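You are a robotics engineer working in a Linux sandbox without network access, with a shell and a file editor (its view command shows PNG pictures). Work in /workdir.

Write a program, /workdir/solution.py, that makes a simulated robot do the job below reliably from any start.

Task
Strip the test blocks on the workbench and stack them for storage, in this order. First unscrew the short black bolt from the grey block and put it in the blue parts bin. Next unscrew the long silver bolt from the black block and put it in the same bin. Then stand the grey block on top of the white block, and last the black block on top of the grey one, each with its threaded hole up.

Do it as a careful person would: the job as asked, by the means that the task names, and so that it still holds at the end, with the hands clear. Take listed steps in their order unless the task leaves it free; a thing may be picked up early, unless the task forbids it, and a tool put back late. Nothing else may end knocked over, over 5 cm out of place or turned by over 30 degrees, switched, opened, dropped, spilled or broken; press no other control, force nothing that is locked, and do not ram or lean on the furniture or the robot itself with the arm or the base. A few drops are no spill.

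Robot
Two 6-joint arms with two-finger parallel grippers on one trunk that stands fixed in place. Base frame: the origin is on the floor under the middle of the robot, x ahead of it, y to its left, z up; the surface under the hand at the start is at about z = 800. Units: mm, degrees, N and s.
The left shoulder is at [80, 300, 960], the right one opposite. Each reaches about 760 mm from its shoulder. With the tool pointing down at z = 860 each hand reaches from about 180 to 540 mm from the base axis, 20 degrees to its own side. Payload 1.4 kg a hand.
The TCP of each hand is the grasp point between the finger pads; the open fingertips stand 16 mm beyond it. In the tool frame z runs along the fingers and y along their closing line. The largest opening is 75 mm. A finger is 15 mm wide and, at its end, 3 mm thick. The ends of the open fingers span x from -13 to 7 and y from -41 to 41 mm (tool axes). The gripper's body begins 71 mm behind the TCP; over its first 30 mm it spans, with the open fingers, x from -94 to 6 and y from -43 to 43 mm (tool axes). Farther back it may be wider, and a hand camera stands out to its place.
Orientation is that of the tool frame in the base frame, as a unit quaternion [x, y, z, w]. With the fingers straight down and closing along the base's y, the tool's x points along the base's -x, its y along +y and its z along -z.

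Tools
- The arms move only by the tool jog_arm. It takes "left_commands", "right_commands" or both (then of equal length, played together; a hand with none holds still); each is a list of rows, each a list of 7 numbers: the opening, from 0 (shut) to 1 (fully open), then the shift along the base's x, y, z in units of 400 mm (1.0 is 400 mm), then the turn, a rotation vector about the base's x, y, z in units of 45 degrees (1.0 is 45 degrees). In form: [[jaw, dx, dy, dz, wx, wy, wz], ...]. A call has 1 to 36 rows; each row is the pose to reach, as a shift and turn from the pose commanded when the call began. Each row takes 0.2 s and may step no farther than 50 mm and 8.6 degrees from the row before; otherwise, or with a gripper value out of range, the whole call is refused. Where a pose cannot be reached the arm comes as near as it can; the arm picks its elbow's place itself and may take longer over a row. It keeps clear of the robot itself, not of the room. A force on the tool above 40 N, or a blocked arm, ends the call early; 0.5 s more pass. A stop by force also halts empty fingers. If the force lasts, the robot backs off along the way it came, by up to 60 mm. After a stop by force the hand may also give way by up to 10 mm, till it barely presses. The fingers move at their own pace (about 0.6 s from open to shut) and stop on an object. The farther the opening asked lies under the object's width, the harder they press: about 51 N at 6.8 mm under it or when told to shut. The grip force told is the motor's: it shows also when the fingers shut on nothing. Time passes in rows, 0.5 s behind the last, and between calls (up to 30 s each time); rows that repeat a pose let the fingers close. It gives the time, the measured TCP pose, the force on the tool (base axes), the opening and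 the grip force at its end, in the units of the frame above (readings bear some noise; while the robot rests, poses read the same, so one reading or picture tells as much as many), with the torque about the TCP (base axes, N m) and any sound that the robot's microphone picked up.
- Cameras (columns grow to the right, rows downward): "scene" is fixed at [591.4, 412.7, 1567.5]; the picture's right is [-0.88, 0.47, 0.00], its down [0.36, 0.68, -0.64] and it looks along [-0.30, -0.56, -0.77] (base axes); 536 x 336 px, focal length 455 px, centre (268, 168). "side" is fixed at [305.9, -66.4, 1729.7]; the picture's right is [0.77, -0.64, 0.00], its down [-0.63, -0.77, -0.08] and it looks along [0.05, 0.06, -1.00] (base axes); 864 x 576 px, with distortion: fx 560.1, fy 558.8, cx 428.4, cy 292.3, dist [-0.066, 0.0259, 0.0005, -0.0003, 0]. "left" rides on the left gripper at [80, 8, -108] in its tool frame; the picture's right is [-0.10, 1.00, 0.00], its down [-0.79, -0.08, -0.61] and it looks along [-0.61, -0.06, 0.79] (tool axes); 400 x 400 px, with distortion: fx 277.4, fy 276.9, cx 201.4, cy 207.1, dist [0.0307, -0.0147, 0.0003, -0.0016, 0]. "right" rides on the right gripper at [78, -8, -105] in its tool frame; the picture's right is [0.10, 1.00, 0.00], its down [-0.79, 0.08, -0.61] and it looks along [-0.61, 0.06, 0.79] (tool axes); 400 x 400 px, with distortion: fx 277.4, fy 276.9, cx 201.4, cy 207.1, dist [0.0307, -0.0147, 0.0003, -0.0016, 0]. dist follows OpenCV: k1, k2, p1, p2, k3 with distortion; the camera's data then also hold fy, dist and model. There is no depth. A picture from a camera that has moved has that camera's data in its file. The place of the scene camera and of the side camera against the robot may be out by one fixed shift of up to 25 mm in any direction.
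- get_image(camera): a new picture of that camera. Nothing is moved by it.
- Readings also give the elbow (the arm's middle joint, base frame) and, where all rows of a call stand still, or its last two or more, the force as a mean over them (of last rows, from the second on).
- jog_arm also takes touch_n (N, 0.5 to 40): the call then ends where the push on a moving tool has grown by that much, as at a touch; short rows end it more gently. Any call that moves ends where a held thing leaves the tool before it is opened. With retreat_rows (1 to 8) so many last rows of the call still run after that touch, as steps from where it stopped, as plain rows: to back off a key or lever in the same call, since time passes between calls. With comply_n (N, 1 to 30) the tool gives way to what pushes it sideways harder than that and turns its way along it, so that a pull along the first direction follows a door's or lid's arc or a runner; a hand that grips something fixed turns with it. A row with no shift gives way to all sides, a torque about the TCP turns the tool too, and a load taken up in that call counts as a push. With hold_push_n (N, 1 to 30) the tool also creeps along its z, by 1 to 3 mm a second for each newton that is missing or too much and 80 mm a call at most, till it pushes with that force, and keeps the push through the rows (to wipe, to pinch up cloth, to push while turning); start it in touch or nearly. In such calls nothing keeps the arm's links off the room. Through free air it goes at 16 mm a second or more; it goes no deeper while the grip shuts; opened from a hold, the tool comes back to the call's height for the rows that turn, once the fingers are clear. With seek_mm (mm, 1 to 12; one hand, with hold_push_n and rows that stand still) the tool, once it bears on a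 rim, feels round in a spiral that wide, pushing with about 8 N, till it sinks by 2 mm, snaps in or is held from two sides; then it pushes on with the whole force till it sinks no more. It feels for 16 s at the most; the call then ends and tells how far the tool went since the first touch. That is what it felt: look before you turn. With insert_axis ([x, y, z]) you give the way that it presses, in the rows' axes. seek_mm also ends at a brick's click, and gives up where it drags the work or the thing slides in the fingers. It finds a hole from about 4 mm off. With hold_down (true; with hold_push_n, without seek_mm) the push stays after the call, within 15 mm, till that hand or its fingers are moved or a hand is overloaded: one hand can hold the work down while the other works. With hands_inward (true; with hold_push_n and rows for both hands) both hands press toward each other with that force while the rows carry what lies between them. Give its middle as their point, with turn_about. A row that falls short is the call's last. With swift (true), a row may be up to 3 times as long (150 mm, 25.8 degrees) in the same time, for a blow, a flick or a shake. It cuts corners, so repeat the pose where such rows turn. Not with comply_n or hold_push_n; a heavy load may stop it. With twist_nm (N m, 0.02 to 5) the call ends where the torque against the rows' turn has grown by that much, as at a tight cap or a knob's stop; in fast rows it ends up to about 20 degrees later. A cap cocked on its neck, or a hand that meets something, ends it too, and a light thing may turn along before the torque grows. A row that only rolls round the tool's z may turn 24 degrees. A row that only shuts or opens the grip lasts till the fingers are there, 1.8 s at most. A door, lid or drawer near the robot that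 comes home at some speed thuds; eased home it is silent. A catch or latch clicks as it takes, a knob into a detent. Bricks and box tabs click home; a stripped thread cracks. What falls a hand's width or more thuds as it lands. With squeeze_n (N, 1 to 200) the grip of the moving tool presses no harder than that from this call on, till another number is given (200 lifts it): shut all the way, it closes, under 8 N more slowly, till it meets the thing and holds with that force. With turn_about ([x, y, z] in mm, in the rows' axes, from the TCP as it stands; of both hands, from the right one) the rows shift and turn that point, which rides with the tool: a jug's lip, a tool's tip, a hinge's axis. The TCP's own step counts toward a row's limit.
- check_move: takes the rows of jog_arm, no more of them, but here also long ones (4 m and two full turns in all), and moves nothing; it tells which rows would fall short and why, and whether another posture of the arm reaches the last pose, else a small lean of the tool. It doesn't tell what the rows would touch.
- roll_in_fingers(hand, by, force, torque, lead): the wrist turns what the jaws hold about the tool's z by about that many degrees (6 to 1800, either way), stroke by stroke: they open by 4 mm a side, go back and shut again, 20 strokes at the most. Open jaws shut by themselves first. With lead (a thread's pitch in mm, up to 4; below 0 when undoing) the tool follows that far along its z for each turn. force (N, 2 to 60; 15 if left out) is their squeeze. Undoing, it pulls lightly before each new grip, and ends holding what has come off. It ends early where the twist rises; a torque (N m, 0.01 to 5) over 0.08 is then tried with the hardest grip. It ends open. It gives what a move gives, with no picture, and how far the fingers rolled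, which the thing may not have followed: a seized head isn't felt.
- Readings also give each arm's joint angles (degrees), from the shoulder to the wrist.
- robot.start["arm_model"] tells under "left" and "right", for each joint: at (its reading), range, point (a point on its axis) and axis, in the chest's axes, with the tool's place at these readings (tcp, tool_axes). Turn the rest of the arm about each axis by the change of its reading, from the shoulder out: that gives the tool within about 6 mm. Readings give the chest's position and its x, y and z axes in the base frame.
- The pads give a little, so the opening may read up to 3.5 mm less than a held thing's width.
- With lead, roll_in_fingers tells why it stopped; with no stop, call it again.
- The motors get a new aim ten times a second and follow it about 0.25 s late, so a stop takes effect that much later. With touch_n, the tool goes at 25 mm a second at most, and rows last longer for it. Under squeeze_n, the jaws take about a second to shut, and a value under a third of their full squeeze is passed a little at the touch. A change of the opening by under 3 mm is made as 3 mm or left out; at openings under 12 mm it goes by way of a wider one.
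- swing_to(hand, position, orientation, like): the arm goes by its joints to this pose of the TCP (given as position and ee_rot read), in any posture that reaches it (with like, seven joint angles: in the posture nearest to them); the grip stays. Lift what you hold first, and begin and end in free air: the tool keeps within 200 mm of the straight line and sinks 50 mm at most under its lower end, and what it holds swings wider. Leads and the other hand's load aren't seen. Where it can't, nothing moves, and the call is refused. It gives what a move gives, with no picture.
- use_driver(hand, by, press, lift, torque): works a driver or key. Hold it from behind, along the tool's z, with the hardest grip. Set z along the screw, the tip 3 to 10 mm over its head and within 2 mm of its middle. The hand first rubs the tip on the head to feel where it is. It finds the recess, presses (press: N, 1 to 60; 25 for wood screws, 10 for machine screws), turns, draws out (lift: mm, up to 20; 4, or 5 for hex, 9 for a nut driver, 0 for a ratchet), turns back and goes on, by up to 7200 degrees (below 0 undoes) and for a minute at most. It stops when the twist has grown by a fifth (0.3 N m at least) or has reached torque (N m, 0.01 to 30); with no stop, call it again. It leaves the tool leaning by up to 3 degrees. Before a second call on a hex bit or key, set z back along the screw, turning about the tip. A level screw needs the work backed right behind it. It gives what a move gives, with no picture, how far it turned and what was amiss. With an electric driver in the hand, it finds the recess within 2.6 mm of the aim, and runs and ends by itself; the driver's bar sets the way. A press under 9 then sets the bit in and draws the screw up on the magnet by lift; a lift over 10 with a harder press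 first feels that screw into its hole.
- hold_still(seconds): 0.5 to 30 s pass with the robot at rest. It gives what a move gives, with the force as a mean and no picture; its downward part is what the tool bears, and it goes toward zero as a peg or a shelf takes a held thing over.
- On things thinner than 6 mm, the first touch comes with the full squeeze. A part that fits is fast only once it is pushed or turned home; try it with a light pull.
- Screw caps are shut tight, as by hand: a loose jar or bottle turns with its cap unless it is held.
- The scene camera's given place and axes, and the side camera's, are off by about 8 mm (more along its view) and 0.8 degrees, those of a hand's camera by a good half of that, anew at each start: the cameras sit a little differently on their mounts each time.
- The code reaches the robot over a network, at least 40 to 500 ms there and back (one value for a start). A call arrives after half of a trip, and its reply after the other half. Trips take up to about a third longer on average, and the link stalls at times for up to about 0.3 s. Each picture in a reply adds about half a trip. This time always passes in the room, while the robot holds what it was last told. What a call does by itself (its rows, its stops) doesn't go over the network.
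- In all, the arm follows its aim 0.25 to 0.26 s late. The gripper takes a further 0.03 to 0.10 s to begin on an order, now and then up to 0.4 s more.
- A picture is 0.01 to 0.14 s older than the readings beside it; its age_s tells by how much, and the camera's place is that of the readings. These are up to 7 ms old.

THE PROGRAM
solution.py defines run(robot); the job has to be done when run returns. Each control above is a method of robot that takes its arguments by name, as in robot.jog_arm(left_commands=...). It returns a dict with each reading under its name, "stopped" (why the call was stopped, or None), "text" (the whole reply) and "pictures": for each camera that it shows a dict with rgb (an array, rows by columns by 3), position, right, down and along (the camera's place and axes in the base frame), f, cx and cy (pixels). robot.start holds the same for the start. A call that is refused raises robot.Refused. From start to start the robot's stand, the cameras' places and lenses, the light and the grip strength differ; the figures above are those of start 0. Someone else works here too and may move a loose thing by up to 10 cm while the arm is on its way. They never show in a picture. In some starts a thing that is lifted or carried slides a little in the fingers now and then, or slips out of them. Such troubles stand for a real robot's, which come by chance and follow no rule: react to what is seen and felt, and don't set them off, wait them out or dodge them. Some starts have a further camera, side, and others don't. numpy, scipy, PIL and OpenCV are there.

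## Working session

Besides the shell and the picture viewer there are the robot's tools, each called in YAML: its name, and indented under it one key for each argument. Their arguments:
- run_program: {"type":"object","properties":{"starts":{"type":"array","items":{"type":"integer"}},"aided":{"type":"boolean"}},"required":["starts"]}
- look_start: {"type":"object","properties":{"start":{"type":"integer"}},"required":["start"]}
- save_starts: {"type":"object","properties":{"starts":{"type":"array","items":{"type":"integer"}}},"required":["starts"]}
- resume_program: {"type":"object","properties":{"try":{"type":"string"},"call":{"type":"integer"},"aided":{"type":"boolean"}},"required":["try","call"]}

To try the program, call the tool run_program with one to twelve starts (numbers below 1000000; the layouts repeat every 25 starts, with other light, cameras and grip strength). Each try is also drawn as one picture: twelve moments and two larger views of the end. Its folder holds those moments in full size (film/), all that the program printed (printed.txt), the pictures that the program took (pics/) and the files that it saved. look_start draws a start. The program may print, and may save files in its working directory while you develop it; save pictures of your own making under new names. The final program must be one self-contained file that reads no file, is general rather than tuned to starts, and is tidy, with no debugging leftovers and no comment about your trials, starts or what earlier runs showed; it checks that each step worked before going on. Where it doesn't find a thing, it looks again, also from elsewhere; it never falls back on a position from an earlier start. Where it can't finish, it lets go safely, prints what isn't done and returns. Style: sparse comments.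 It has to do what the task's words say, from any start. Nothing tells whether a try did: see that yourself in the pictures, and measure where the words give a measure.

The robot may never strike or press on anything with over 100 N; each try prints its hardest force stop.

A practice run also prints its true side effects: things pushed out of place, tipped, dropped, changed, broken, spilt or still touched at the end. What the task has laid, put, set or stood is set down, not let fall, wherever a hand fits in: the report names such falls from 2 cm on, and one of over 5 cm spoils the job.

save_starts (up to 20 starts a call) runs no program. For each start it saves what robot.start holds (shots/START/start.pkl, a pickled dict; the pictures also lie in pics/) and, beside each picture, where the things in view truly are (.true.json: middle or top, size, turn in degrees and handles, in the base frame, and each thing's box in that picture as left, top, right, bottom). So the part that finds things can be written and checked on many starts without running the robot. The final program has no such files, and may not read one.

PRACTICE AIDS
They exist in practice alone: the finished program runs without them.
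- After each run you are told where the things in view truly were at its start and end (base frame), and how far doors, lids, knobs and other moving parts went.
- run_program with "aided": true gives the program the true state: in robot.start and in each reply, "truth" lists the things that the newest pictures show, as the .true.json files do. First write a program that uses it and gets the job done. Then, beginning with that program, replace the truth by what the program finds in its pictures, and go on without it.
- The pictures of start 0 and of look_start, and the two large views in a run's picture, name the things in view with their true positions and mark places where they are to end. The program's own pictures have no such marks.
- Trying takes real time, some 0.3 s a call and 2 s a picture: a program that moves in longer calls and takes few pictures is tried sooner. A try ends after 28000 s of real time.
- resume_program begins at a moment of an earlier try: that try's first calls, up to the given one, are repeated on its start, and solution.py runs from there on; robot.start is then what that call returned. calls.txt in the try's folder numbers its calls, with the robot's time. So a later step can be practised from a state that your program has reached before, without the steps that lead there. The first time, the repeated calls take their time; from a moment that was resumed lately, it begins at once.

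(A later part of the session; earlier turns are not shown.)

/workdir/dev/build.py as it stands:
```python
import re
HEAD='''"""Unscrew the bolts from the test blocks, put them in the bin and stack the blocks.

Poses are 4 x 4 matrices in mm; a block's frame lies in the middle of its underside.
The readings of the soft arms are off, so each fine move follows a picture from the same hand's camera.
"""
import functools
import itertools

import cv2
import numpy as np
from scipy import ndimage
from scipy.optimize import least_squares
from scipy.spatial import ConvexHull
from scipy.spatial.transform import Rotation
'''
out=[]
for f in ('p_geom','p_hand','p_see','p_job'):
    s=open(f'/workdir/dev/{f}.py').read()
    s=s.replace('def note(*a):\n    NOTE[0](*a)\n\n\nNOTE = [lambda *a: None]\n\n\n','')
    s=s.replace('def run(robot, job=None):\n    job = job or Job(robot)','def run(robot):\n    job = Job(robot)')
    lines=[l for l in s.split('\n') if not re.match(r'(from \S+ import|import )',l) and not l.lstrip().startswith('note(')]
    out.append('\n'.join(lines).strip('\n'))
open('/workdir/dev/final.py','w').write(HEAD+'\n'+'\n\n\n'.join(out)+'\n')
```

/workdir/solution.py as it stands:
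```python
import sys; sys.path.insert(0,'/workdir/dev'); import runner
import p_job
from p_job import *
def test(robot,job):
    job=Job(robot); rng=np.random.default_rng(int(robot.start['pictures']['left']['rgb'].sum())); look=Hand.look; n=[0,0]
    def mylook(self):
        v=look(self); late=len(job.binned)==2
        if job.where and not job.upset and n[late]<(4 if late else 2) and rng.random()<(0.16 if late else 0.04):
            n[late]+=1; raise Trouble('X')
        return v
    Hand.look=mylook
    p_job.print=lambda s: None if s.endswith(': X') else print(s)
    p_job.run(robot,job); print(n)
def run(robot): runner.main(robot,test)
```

```bash
cd /workdir/dev && python build.py && cp final.py ../solution.py && wc ../solution.py && cat ../solution.py | head -c 29000
```

```text
 1658 10363 79320 ../solution.py
"""Unscrew the bolts from the test blocks, put them in the bin and stack the blocks.

Poses are 4 x 4 matrices in mm; a block's frame lies in the middle of its underside.
The readings of the soft arms are off, so each fine move follows a picture from the same hand's camera.
"""
import functools
import itertools

import cv2
import numpy as np
from scipy import ndimage
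from scipy.optimize import least_squares
from scipy.spatial import ConvexHull
from scipy.spatial.transform import Rotation

TABLE = 800.0
BLOCK = np.array([55.7, 61.7, 67.0])
STEP = np.array([12.0, 2.6])  # the top is lower by the second number on the hole's side of this x
HOLE = np.array([-8.0, -18.0])
BOLTS = {"grey": (30.0, 18.0), "black": (49.0, 37.0)}  # length, and head above the block when screwed in
PITCH = 1.25
BIN_SIDE = np.array([[-63, 47, 0], [-69, 51, 37], [-55, 52, 72], [66, 51, 73], [45, 53, 0], [-40, 53, 0]], float)
BIN_HULL = np.r_[BIN_SIDE, BIN_SIDE * [1, -1, 1]]
BIN_FLOOR = 5.0
WORK_AREA = (np.array([495.0, 0.0]), np.array([225.0, 400.0]))  # middle and half size
FULL = 75.0
FINGERTIPS = np.array([[6.0, -39.25, 16.0], [6.0, 39.25, 16.0]])
UP = np.array([0.0, 0.0, 1.0])
DOWN = np.diag([-1.0, 1.0, -1.0])


def rot(v):
    return Rotation.from_rotvec(np.asarray(v, float), degrees=True).as_matrix()


def rotvec(R):
    return Rotation.from_matrix(R).as_rotvec(degrees=True)


def pose(R=np.eye(3), p=(0, 0, 0)):
    T = np.eye(4)
    T[:3, :3], T[:3, 3] = R, p
    return T


def inv(T):
    return pose(T[:3, :3].T, -T[:3, :3].T @ T[:3, 3])


def apply(T, points):
    return np.asarray(points, float) @ T[:3, :3].T + T[:3, 3]


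def shifted(T, d):
    return pose(T[:3, :3], T[:3, 3] + d)


def standing(x, y, yaw, z=TABLE):
    return pose(rot([0, 0, yaw]), [x, y, z])


def tool_at(p, heading, tilt, roll=0.0):
    """Tool pose with the fingers leaning from straight down toward heading."""
    return pose(rot([0, 0, heading]) @ rot([0, -tilt, 0]) @ DOWN @ rot([0, 0, roll]), p)


def backed(T, distance):
    return shifted(T, -distance * T[:3, 2])


def leaning(axis):
    """The shortest turn that takes the vertical to axis."""
    w = np.cross(UP, axis)
    return rot(w / (norm(w) + 1e-12) * angle(UP, axis))


def yaw_of(T):
    return np.degrees(np.arctan2(T[1, 0], T[0, 0]))


def wrap(a, period=360.0):
    return (a + period / 2) % period - period / 2


def norm(v):
    return float(np.linalg.norm(v))


def limited(v, most):
    return v * min(1, most / (norm(v) + 1e-9))


def angle(a, b):
    return np.degrees(np.arccos(np.clip(a @ b / norm(a) / norm(b), -1, 1)))


class Chain:
    """Kinematics of one arm: base yaw, three pitch joints, wrist yaw and roll."""

    def __init__(self, model, chest):
        use = [i for i, a in enumerate(model["axis"]) if norm(a) > 0.5]
        self.use = use
        self.at = np.array(model["at"])[use]
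        self.limits = np.array(model["range"])[use]
        self.points = np.array(model["point"])[use] + chest
        self.axes = np.array([np.array(model["axis"][i]) / norm(model["axis"][i]) for i in use])
        axes = Rotation.from_matrix(np.array(model["tool_axes"]).T).as_matrix()
        self.home = pose(axes, np.array(model["tcp"]) + chest)
        P, A = self.points, self.axes
        self.wrist = P[5] + A[5] * ((P[4] - P[5]) @ A[5])
        self.wrist_in_tool = apply(inv(self.home), self.wrist)
        self.out = np.cross(A[1], UP)
        self.links = [np.array([d @ self.out, d[2]]) for d in (P[2] - P[1], P[3] - P[2], self.wrist - P[3])]

    def frames(self, q):
        T, out = np.eye(4), []
        for p, a, d in zip(self.points, self.axes, np.asarray(q) - self.at):
            R = cv2.Rodrigues(a * np.radians(d))[0]
            T = T @ pose(R, p - R @ p)
            out.append(T)
        return out

    def forward(self, q):
        return self.frames(q)[-1] @ self.home

    def inverse(self, T):
        """Joint angles for the tool pose T with the elbow up, or None if out of reach."""
        P, A = self.points, self.axes
        w = apply(T, self.wrist_in_tool) - P[0]
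        turn = np.degrees(np.arctan2(w[1], w[0]) - np.arctan2(self.out[1], self.out[0]))
        back = cv2.Rodrigues(UP * np.radians(-turn))[0]
        w, z = back @ w + P[0] - P[1], back @ T[:3, 2]
        z0 = self.home[:3, 2]
        heading = lambda v: np.arctan2(v[0], v[1])
        pitch = heading((z @ self.out, z[2])) - heading((z0 @ self.out, z0[2]))
        pitch = wrap(pitch, 2 * np.pi)
        l1, l2, l3 = (norm(v) for v in self.links)
        h1, h2, h3 = (heading(v) for v in self.links)
        goal = np.array([w @ self.out - l3 * np.sin(h3 + pitch), w[2] - l3 * np.cos(h3 + pitch)])
        d = norm(goal)
        if not abs(l1 - l2) + 1 < d < l1 + l2 - 0.5:
            return None
        upper = heading(goal) - np.arccos((l1 * l1 + d * d - l2 * l2) / (2 * l1 * d)) - h1
        fore = heading(goal) + np.arccos((l2 * l2 + d * d - l1 * l1) / (2 * l2 * d)) - h2
        side = np.sign(np.cross(A[4], z0) @ A[1]) * (np.arcsin(np.clip(z @ A[1], -1, 1)) - np.arcsin(z0 @ A[1]))
        q = self.at + np.r_[turn * A[0, 2], np.degrees([upper, fore - upper, pitch - fore, side]), 0]
        x = self.forward(q)[:3, 0]
        q[5] += np.degrees(np.arctan2(np.cross(x, T[:3, 0]) @ T[:3, 2], x @ T[:3, 0])) * np.sign(A[5] @ z0)
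        return q

    def margin(self, q):
        """Degrees to the nearest joint limit; the stretched elbow counts as one."""
        if q is None:
            return -90.0
        bend = np.degrees(np.arctan2(*self.links[1]) - np.arctan2(*self.links[0])) + q[2] - self.at[2]
        return float(min((q - self.limits[:, 0]).min(), (self.limits[:, 1] - q).min(), bend - 10))


class View:
    """One picture with its camera; T takes camera axes to the base frame."""

    def __init__(self, pic):
        self.rgb = pic["rgb"].astype(np.float32)
        exposure = max(np.percentile(self.rgb, 70), 20.0)
        self.smooth = cv2.GaussianBlur(self.rgb / exposure, (0, 0), 0.7).astype(np.float32)
        self.h, self.w = self.rgb.shape[:2]
        self.K = np.array([[pic["f"], 0, pic["cx"]], [0, pic.get("fy", pic["f"]), pic["cy"]], [0, 0, 1.0]])
        self.dist = np.asarray(pic.get("dist", np.zeros(5)), float)
        axes = Rotation.from_matrix(np.c_[pic["right"], pic["down"], pic["along"]]).as_matrix()
        self.T = pose(axes, pic["position"])
        self.free = np.ones((self.h, self.w), np.uint8)
        self.tool = None

    def project(self, points):
        c = apply(inv(self.T), points)
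        z = np.maximum(c[..., 2], 5.0)
        x, y = np.clip(c[..., 0] / z, -1.6, 1.6), np.clip(c[..., 1] / z, -1.6, 1.6)
        k1, k2, p1, p2, k3 = self.dist
        r2 = x * x + y * y
        s = 1 + r2 * (k1 + r2 * (k2 + r2 * k3))
        u = x * s + 2 * p1 * x * y + p2 * (r2 + 2 * x * x)
        v = y * s + p1 * (r2 + 2 * y * y) + 2 * p2 * x * y
        return np.stack([u * self.K[0, 0] + self.K[0, 2], v * self.K[1, 1] + self.K[1, 2]], -1)

    def rays(self, uv):
        n = cv2.undistortPoints(np.asarray(uv, float).reshape(-1, 1, 2), self.K, self.dist)[:, 0]
        return np.c_[n, np.ones(len(n))] @ self.T[:3, :3].T

    def on_level(self, uv, z):
        d = self.rays(uv)
        return self.T[:3, 3] + d * ((z - self.T[2, 3]) / np.minimum(d[:, 2], -1e-3))[:, None]

    def sample(self, image, uv, mode=cv2.INTER_LINEAR):
        flat = np.asarray(uv, np.float32).reshape(-1, 2)
        pad = np.concatenate([flat, np.zeros((-len(flat) % 512, 2), np.float32)]).reshape(-1, 512, 2)
        out = cv2.remap(image, pad, None, mode, borderMode=cv2.BORDER_CONSTANT)
        return out.reshape(-1, *image.shape[2:])[:len(flat)].reshape(*uv.shape[:-1], *image.shape[2:])

    def outline(self, points, grow=0):
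        mask = np.zeros((self.h, self.w), np.uint8)
        hull = cv2.convexHull(np.round(self.project(points) * 16).astype(np.int32))
        cv2.fillConvexPoly(mask, hull, 1, shift=4)
        return resized(mask, grow)

    def hide(self, points, grow=3):
        self.free &= 1 - self.outline(points, grow)


def resized(mask, by):
    if by == 0:
        return mask
    kernel = cv2.getStructuringElement(cv2.MORPH_ELLIPSE, (2 * abs(by) + 1,) * 2)
    return (cv2.dilate if by > 0 else cv2.erode)(mask, kernel)


def find_fingertip(gray, uv, r=26, up=4):
    u0, v0 = int(uv[0]) - r, int(uv[1]) - r
    big = cv2.resize(gray[v0:v0 + 2 * r + 12, u0:u0 + 2 * r], None, fx=up, fy=up, interpolation=cv2.INTER_CUBIC)
    dark, light = np.percentile(big, [3, 70])
    _, labels, stats, _ = cv2.connectedComponentsWithStats((big < (dark + light) / 2).astype(np.uint8))
    if len(stats) < 2 or dark > 0.7 * light:
        return None
    k = 1 + np.argmax(stats[1:, 4])
    top = stats[k, 1]
    end = labels[top + up:top + 4 * up] == k
    if top == 0 or len(end) < 3 * up or not 5 < end[2 * up].sum() / up < 10.5:
        return None
    return np.array([u0 + (np.nonzero(end)[1].mean() + 0.5) / up - 0.5, v0 + top / up - 0.5])


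def calibrate_mount(view, gray, mount):
    """The camera's pose in the tool frame, corrected by where it sees the open fingertips."""
    view.T = mount
    seen = [find_fingertip(gray, uv) for uv in view.project(FINGERTIPS)]
    if any(uv is None for uv in seen):
        return None
    moved = lambda x: pose(rot(x[3:]) @ mount[:3, :3], mount[:3, 3] + x[:3])

    def misfit(x):
        view.T = moved(x)
        return np.r_[(view.project(FINGERTIPS) - seen).ravel() / 0.3, x[:3] / 3.0, x[3:] / 0.3]

    fit = least_squares(misfit, np.zeros(6))
    return moved(fit.x) if fit.cost < 20 else None


class Trouble(Exception):
    pass


class Hand:
    def __init__(self, rig, name):
        self.rig, self.name = rig, name
        self.sign = 1 if name == "left" else -1
        self.chain = Chain(rig.state["arm_model"][name], np.array(rig.state["chest position"]))
        self.jaw = self.opening
        self.nominal = inv(self.pose) @ View(rig.state["pictures"][name]).T
        self.mount = self.nominal
        self.load = None  # points of what it holds, in the tool frame
        self.width = 0.0

    def read(self, key):
        return self.rig.state[f"{self.name}_{key}"]

    @property
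    def pose(self):
        return pose(Rotation.from_quat(self.read("ee_rot")).as_matrix(), self.read("position"))

    @property
    def joints(self):
        return np.array(self.read("joint angles"))[self.chain.use]

    @property
    def opening(self):
        return float(self.read("opening"))

    def margin(self, T):
        return self.chain.margin(self.chain.inverse(T))

    def eased(self, T, most):
        """T with the tool leaning by up to most degrees more, where T would stretch the arm."""
        poses = [T @ pose(rot([0, -lean, 0])) for lean in np.linspace(0, most, 7)]
        return max(poses, key=lambda P: min(self.margin(P), 20))

    @property
    def holds(self):
        return self.load is not None and self.opening > max(2.5, self.width - 8)

    def play(self, origin, path, **options):
        """Send the poses of path as rows relative to origin."""
        for i in range(0, len(path), 36):
            part = path[i:i + 36]
            rows = [[float(np.clip(self.jaw / FULL, 0, 1)), *((T[:3, 3] - origin[:3, 3]) / 400).tolist(),
                     *(rotvec(T[:3, :3] @ origin[:3, :3].T) / 45).tolist()] for T in part]
            reply = self.rig.call("jog_arm", **{self.name + "_commands": rows}, **options)
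            if reply["stopped"]:
                raise Trouble(reply["stopped"])
            if self.load is not None and not self.holds:
                raise Trouble(f"the {self.name} hand has lost what it held")
            origin = part[-1]

    def follow(self, curve, step, turn, **options):
        """Run along curve(s), s from 0 to 1, easing in and out."""
        origin = curve(0.0)
        for n in range(1, 400):
            s = np.arange(1, n + 1) / n
            path = [curve(t) for t in 0.5 * s + 0.25 * (1 - np.cos(np.pi * s))]
            worst = max(max(norm(b[:3, 3] - a[:3, 3]) / step, norm(rotvec(b[:3, :3] @ a[:3, :3].T)) / turn)
                        for a, b in zip([origin] + path, path))
            if worst <= 1:
                return self.play(origin, path, **options)

    def line(self, T, step=25.0, turn=7.0, **options):
        A = self.pose
        d, w = T[:3, 3] - A[:3, 3], rotvec(T[:3, :3] @ A[:3, :3].T)
        return self.follow(lambda s: pose(rot(w * s) @ A[:3, :3], A[:3, 3] + d * s), step, turn, **options)

    def sweep(self, route, step=40.0, turn=8.0):
        """Go through the joint angles in route."""
        route = np.array([self.joints, *route])
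        way = np.r_[0, np.cumsum(np.linalg.norm(np.diff(route, axis=0) * [1, 1, 1, 0.6, 0.6, 0.5], axis=1) + 1e-3)]
        return self.follow(lambda s: self.chain.forward([np.interp(s * way[-1], way, q) for q in route.T]), step, turn)

    def settle(self, T, tol=1.2, tries=3):
        """Work off what the soft joints leave undone."""
        unanswered = np.zeros(3)
        for _ in range(tries):
            A = self.pose
            if norm(T[:3, 3] - A[:3, 3]) < tol and norm(rotvec(T[:3, :3] @ A[:3, :3].T)) < 1.0:
                break
            self.line(T)
            unanswered += T[:3, 3] - self.pose[:3, 3]
            if norm(unanswered[:2]) > 26 or not -24 < unanswered[2] < 70:
                raise Trouble(f"the {self.name} hand is held up")

    def move(self, T, step=20.0, tol=1.2, tries=3):
        self.line(T, step)
        self.settle(T, tol, tries)

    def lift(self, height):
        """Raise a load, under which the soft joints give way at first."""
        goal = shifted(self.pose, height * UP)
        for _ in range(5):
            self.line(goal, 12)
            if goal[2, 3] - self.pose[2, 3] < 6:
                return
        raise Trouble(f"the {self.name} hand cannot lift its load")

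    def lower(self, most, step=4.0):
        """Sink until the hand or its load rests on something; returns whether it does."""
        top, lags = self.pose[:3, 3], [0.0, 0.0]
        while top[2] - self.pose[2, 3] < most:
            aside = limited(0.7 * (top - self.pose[:3, 3])[:2], 3.0)
            self.line(shifted(self.pose, [*aside, -step]), step / 2)
            lags.append(step * (len(lags) - 1) - (top[2] - self.pose[2, 3]))
            if lags[-1] > 13 and lags[-1] - lags[-3] > 1.3 * step:
                return True
        return False

    def grip(self, width, **options):
        self.jaw = width
        self.play(np.eye(4), [np.eye(4)] * 2, **options)

    def take(self, points):
        self.load, self.width = points, self.opening

    def release(self, width=FULL):
        self.load = None
        self.grip(width)

    def heading(self, p):
        d = np.asarray(p)[:2] - self.chain.points[0][:2]
        return np.degrees(np.arctan2(d[1], d[0]))

    def outline(self):
        """Convex pieces that cover the whole arm, in the base frame."""
        frames = self.chain.frames(self.joints)
        joints = [apply(frames[i], self.chain.points[i]) for i in (1, 2, 3)]
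        cube = box_points([-45] * 3, [45] * 3)
        links = [np.r_[a + cube, b + cube] for a, b in zip(joints, joints[1:])]
        return links + [apply(self.pose, part) for part in gripper_parts(self.opening) + WRIST_PARTS]

    def look(self):
        view = View(self.rig.call("get_image", camera=self.name)["pictures"][self.name])
        view.tool = view.T @ inv(self.nominal)
        view.T = view.tool @ self.mount
        for part in gripper_parts(self.opening):
            view.hide(apply(view.tool, part))
        for other in self.rig.hands:
            for part in other.outline() if other is not self else []:
                if apply(inv(view.T), part)[:, 2].min() > 20:
                    view.hide(part, 8)
        return view


def box_points(lo, hi):
    return np.array([[x, y, z] for x in (lo[0], hi[0]) for y in (lo[1], hi[1]) for z in (lo[2], hi[2])], float)


def gripper_parts(opening):
    """Convex pieces of the gripper in the tool frame: two fingers and the body."""
    finger = np.array([[7, 0, 16], [7, 4, 16], [-6, 0, 16], [-6, 4, 16], [7, 14, -18], [7, 25, -38], [7, 26, -70],
                       [7, 0, -70], [-50, 0, -28], [-50, 25, -38], [-60, 0, -70], [-60, 26, -70]], float)
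    finger[:, 1] += opening / 2
    return [finger, finger * [1, -1, 1], box_points([-94, -64, -100], [12, 64, -64])]


WRIST_PARTS = [box_points([-94, -40, -260], [0, 40, -100]), box_points([-130, -35, -205], [-94, 35, -130]),
               np.r_[box_points([62, -26, -128], [98, 26, -90]), box_points([0, -8, -150], [1, 8, -130])]]


@functools.lru_cache(None)
def gripper_cloud(opening):
    """Points on the surface of the gripper, wrist and camera, in the tool frame."""
    points = []
    for i, part in enumerate(gripper_parts(opening) + WRIST_PARTS):
        pitch = 8.0 if i < 2 else 14.0
        mix = np.array([[a, b, 10 - a - b] for a in range(11) for b in range(11 - a)]) / 10
        dense = (mix @ part[ConvexHull(part).simplices]).reshape(-1, 3)
        points += [part, dense[np.unique(np.round(dense / pitch), axis=0, return_index=True)[1]]]
    return np.concatenate(points)


def clearance(points, boxes, bench=True):
    """Least distance from the points to the bench and to the boxes, each (pose, low corner, high corner)."""
    least = points[:, 2].min() - TABLE if bench else 1000.0
    low = points[points[:, 2] < 1060]
    for T, lo, hi in boxes if len(low) else []:
        p = (low - T[:3, 3]) @ T[:3, :3]
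        d = np.maximum(lo - p, p - hi)
        least = min(least, (np.linalg.norm(np.maximum(d, 0), axis=1) + np.minimum(d.max(1), 0)).min())
    return least


class Rig:
    def __init__(self, robot):
        self.robot, self.state = robot, dict(robot.start)
        self.hands = [Hand(self, "left"), Hand(self, "right")]

    def call(self, tool, **arguments):
        try:
            reply = getattr(self.robot, tool)(**arguments)
        except self.robot.Refused as why:
            raise Trouble(str(why)) from None
        self.state.update({k: v for k, v in reply.items() if k != "pictures"})
        return reply

    def fixed_views(self):
        for camera in ("side", "scene"):
            if camera in self.state["pictures"]:
                view = View(self.call("get_image", camera=camera)["pictures"][camera])
                for hand in self.hands:
                    for part in hand.outline():
                        view.hide(part, 6)
                yield view


CORNERS = box_points([-0.5, -0.5, 0], [0.5, 0.5, 1])
EDGES = [(i, i | b, [(k, (i >> (2 - k)) & 1) for k in range(3) if 4 >> k != b])
         for i in range(8) for b in (1, 2, 4) if not i & b]
MIDDLE = np.array([0, 0, BLOCK[2] / 2])
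TURNS = Rotation.create_group("O").as_matrix().round()
UPRIGHT_TURNS = TURNS[TURNS[:, 2, 2] == 1]
TONES = {"black": (0.0, 0.43), "grey": (0.43, 0.92), "white": (0.92, 3.0)}
GAMMA = 2.2


def block_points(T, grow=0.0):
    return apply(T, CORNERS * (BLOCK + 2 * grow) - [0, 0, grow])


def middle(T):
    return apply(T, MIDDLE)


def top_corners(T):
    points = block_points(T)
    return points[np.argsort(points[:, 2])[4:]]


def rested(T, z=TABLE):
    """The block's pose set level on its lowest face, at height z."""
    k = np.abs(T[2, :3]).argmax()
    R = leaning(T[:3, k] * np.sign(T[2, k])).T @ T[:3, :3]
    return pose(R, [*middle(T)[:2], z + BLOCK[k] / 2] - R @ MIDDLE)


def turned(T, R):
    """The block turned about its middle by R, in its own axes."""
    return T @ pose(R, MIDDLE - R @ MIDDLE)


def yawed(T, turn):
    """The block turned about the vertical through its middle."""
    return turned(T, rot(turn * T[2, :3]))


def upright(T):
    return T[2, 2] > 0.9


def faces_seen(eye, size):
    """For an eye in the block's frame: seen[..., axis, side]."""
    return np.stack([eye < CORNERS[0] * size, eye > CORNERS[7] * size], -1)


def edge_field(view, bins=12):
    """How clearly an edge of each direction runs near each pixel, from 0 to 1."""
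    if not hasattr(view, "field"):
        tone = np.log(view.smooth + 0.25)
        sharp = cv2.GaussianBlur(tone, (0, 0), 0.8) - cv2.GaussianBlur(tone, (0, 0), 4.0)
        gx, gy = cv2.Sobel(sharp, cv2.CV_32F, 1, 0) / 8, cv2.Sobel(sharp, cv2.CV_32F, 0, 1) / 8
        xx, xy, yy = (cv2.GaussianBlur((a * b).mean(2), (0, 0), 1.0) for a, b in ((gx, gx), (gx, gy), (gy, gy)))
        noise = np.sqrt(np.median((xx + yy)[view.free > 0]))
        layers = []
        for a in np.arange(bins) * np.pi / bins:
            c, s = np.cos(a), np.sin(a)
            across, along = s * s * xx - 2 * c * s * xy + c * c * yy, c * c * xx + 2 * c * s * xy + s * s * yy
            r = np.maximum(np.sqrt(np.abs(across)) - 2.0 * np.sqrt(np.abs(along)), 0)
            layers.append(cv2.GaussianBlur((r / (r + 2 * noise)).astype(np.float32), (0, 0), 1.2))
        view.field = np.stack(layers, -1)
    return view.field


def search_blocks(view, centre, reach, z=TABLE, count=10):
    """Upright block poses near centre whose outline lies on the picture's edges, best first."""
    field, eye = edge_field(view), view.T[:3, 3]
    size = np.array([BLOCK[:2].mean(), BLOCK[:2].mean(), BLOCK[2]])
    step = float(np.clip(2.5 * (eye[2] - z) / view.K[0, 0], 3.0, 5.0))
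    gx, gy = np.meshgrid(*(np.arange(c - r, c + r + 1, step) for c, r in zip(centre[:2], np.broadcast_to(reach, 2))))
    spots = np.stack([gx, gy, np.full_like(gx, z)], -1).reshape(-1, 3)
    live = np.nonzero(view.sample(resized(view.free, 12), view.project(spots + [0, 0, 40]), cv2.INTER_NEAREST))[0]
    best, best_yaw = np.zeros(len(spots)), np.zeros(len(spots))
    along = (np.arange(5)[:, None] + 0.5) / 5
    for yaw in np.arange(0, 90, 7.5) if len(live) else []:
        R = rot([0, 0, yaw])
        uv = view.project(spots[live, None] + (CORNERS * size) @ R.T)
        seen = faces_seen((eye - spots[live]) @ R, size)
        total, shown, full = np.zeros((3, len(live)))
        for a, b, (f, g) in EDGES:
            faces = seen[:, f[0], f[1]].astype(int) + seen[:, g[0], g[1]]
            d = uv[:, b] - uv[:, a]
            weight = np.array([0, 1, 0.5])[faces] * np.hypot(*d.T)
            k = np.round(np.arctan2(d[:, 1], d[:, 0]) / np.pi * field.shape[2]).astype(int) % field.shape[2]
            p = np.round(uv[:, None, a] + along * d[:, None]).astype(int)
            u, v = np.clip(p[..., 0], 0, view.w - 1), np.clip(p[..., 1], 0, view.h - 1)
            free = view.free[v, u] * (u == p[..., 0]) * (v == p[..., 1])
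            total += weight * (field[v, u, k[:, None]] * free).mean(1)
            shown += weight * free.mean(1)
            full += weight
        score = total / (0.7 * shown + 0.3 * full + 1e-6)
        better = score > best[live]
        best[live[better]], best_yaw[live[better]] = score[better], yaw
    grid = best.reshape(gx.shape)
    peaks = np.nonzero(((grid == ndimage.maximum_filter(grid, int(20 / step) | 1)) & (grid > 0.15)).ravel())[0]
    return [standing(*spots[i, :2], best_yaw[i], z) for i in peaks[np.argsort(-best[peaks])][:count]]


def steepness(profile):
    slope = profile[:, 2:] - profile[:, :-2]
    slope = slope - 0.8 * ndimage.median_filter(slope, (1, 17, 1), mode="nearest")
    return np.sqrt((slope ** 2).mean(2))


def measure_edges(view, T, reach):
    """For pieces of the block's visible edges: 3D middle, picture normal, matched place and strength."""
    seen = faces_seen(apply(inv(T), view.T[:3, 3]), BLOCK)
    corners, points, kinds = CORNERS * BLOCK, [], []
    for a, b, (f, g) in EDGES:
        faces = int(seen[f]) + int(seen[g])
        if faces and norm(np.diff(view.project(apply(T, corners[[a, b]])), axis=0)) > 10:
            t = np.linspace(0.08, 0.92, 28).reshape(4, 7, 1)
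            points.append(corners[a] + t * (corners[b] - corners[a]))
            kinds += [faces] * 4
    points, kinds = np.concatenate(points), np.array(kinds)
    points[..., 2] -= STEP[1] * points[..., 2] / BLOCK[2] * (points[:, 3:4, 0] < STEP[0])
    uv = view.project(apply(T, points))
    d = uv[:, -1] - uv[:, 0]
    length = np.linalg.norm(d, axis=1) + 1e-6
    normal = np.c_[-d[:, 1], d[:, 0]] / length[:, None]
    offsets = np.arange(-reach - 4, reach + 4.01, 0.5)
    grid = uv[:, :, None] + offsets[:, None] * normal[:, None, None]
    near = np.abs(offsets) <= min(reach, 3) + 1
    free = view.sample(view.free, grid[:, :, near], cv2.INTER_NEAREST).min(2).astype(np.float32)
    profile = (view.sample(view.smooth, grid) * free[..., None, None]).sum(1) / (free.sum(1)[:, None, None] + 1e-6)
    strength, exact = steepness(np.log(profile + 0.25)), steepness(profile ** GAMMA)
    offsets, rows = offsets[1:-1], np.arange(len(points))
    peak = (strength == ndimage.maximum_filter1d(strength, 3, axis=1)) & (np.abs(offsets) <= reach)
    liking = peak * strength / (strength + 0.03) * np.exp(-0.5 * (offsets / (1.2 * reach)) ** 2)
    i = np.clip(liking.argmax(1), 3, len(offsets) - 4)
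    step = strength[rows, i]
    i = i - 2 + exact[rows[:, None], i[:, None] + np.arange(-2, 3)].argmax(1)
    lo, mid, hi = exact[rows, i - 1], exact[rows, i], exact[rows, i + 1]
    shift = offsets[i] + np.clip(0.25 * (hi - lo) / np.maximum(2 * mid - lo - hi, 1e-9), -0.5, 0.5)
    clear = step ** 2 / (step ** 2 + 0.012 ** 2) * (liking.max(1) > 0)
    weight = np.where(kinds == 1, 1.0, 0.4) * np.sqrt(length)
    return points[:, 3], normal, uv[:, 3] + shift[:, None] * normal, clear, weight * (free.sum(1) >= 4), weight


def fit_block(view, T, level=None, reaches=(6, 4, 2.5, 2), loose=(3.5, 12.0, 90.0)):
    """Refine a block's pose on its edges; it is drawn to the tilt, height and yaw of level."""
    level = T if level is None else level
    for reach in reaches:
        points, normal, target, clear, weight, whole = measure_edges(view, T, reach)
        trust = clear * weight / whole.mean()

        def moved(x):
            R = cv2.Rodrigues(np.radians(x[3:]))[0] @ T[:3, :3]
            return pose(R, middle(T) + x[:3] - R @ MIDDLE)

        def misfit(x):
            M = moved(x)
            R = M[:3, :3] @ level[:3, :3].T
            return np.r_[((view.project(apply(M, points)) - target) * normal).sum(1), np.degrees(R[:2, 2]) / loose[0],
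                         (middle(M) - middle(level))[2] / loose[1], wrap(yaw_of(R), 90) / loose[2]]

        r0 = misfit(np.zeros(6))
        J = np.stack([(misfit(0.05 * e) - r0) / 0.05 for e in np.eye(6)], 1)
        x = np.zeros(6)
        for scale in np.geomspace(reach, max(0.5, reach / 5), 6):
            w = np.r_[trust / (1 + ((r0 + J @ x)[:-4] / scale) ** 2) / 0.6 ** 2, np.ones(4)]
            x = -np.linalg.solve(J.T @ (w[:, None] * J) + 1e-3 * np.eye(6), J.T @ (w * r0))
        r, T = (r0 + J @ x), moved(x)
    match = (clear * weight * np.exp(-0.5 * (r[:-4] / 0.8) ** 2)).sum()
    score = match / (0.75 * weight.sum() + 0.25 * whole.sum()) - 0.01 * (r[-4:] ** 2).sum()
    return Sighting(T, score, weight.sum() / whole.sum())


class Sighting:
    def __init__(self, T, score, shown):
        self.T, self.score, self.shown = T, score, shown
        self.tone, self.hole, self.liking = None, 0.0, score

    def looks(self, name):
        return self.tone is not None and TONES[name][0] <= self.tone < TONES[name][1]


def block_tone(view, T):
    """Brightness of the block's top against the bench around it; None if it isn't plain and colourless."""
    top = view.outline(top_corners(T), -1) & view.free
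    body = view.outline(block_points(T))
    size = int(np.sqrt(body.sum()) / 2) + 3
    ring = resized(body, size) & (1 - resized(body, 2)) & view.free & (1 - blue_mask(view))
    if top.sum() < 30 or ring.sum() < 30 or (blue_mask(view) & body).sum() > 0.3 * body.sum():
        return None
    gray = view.rgb.mean(2)
    colour = np.median(view.rgb[top > 0], 0)
    if np.ptp(colour) > 0.4 * colour.max() + 12:
        return None
    return float(np.median(gray[top > 0]) / np.percentile(gray[ring > 0], 65))


def blue_mask(view):
    if not hasattr(view, "blue"):
        r, g, b = cv2.split(cv2.GaussianBlur(view.rgb, (0, 0), 0.8))
        view.blue = ((b > 1.55 * g + 8) & (b > 1.4 * r + 8)).astype(np.uint8)
    return view.blue


def sight_blocks(view, centre, reach, z=TABLE, count=8, tumbled=False):
    """Blocks near centre that rest at height z, best first, each turned as its shape and hole show."""
    found = []
    for guess in search_blocks(view, centre, reach, z, count):
        best = max((fit_block(view, guess @ standing(0, 0, turn, 0)) for turn in (0, 90)), key=lambda s: s.score)
        if best.score < 0.3 or any(norm(middle(best.T) - middle(s.T)) < 15 for s in found):
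            continue
        start = best_depth(view, best, z, (-0.04, 0.04)).T
        best = best_turn(view, start, z, UPRIGHT_TURNS)
        if 0.4 < best.score < 0.85:
            deeper = best_depth(view, best, z, (-0.15, -0.1, -0.05, 0.05, 0.1), (9, 6, 4, 2.5, 2))
            best = max(best, best_turn(view, deeper.T, z, UPRIGHT_TURNS), key=lambda s: 
```

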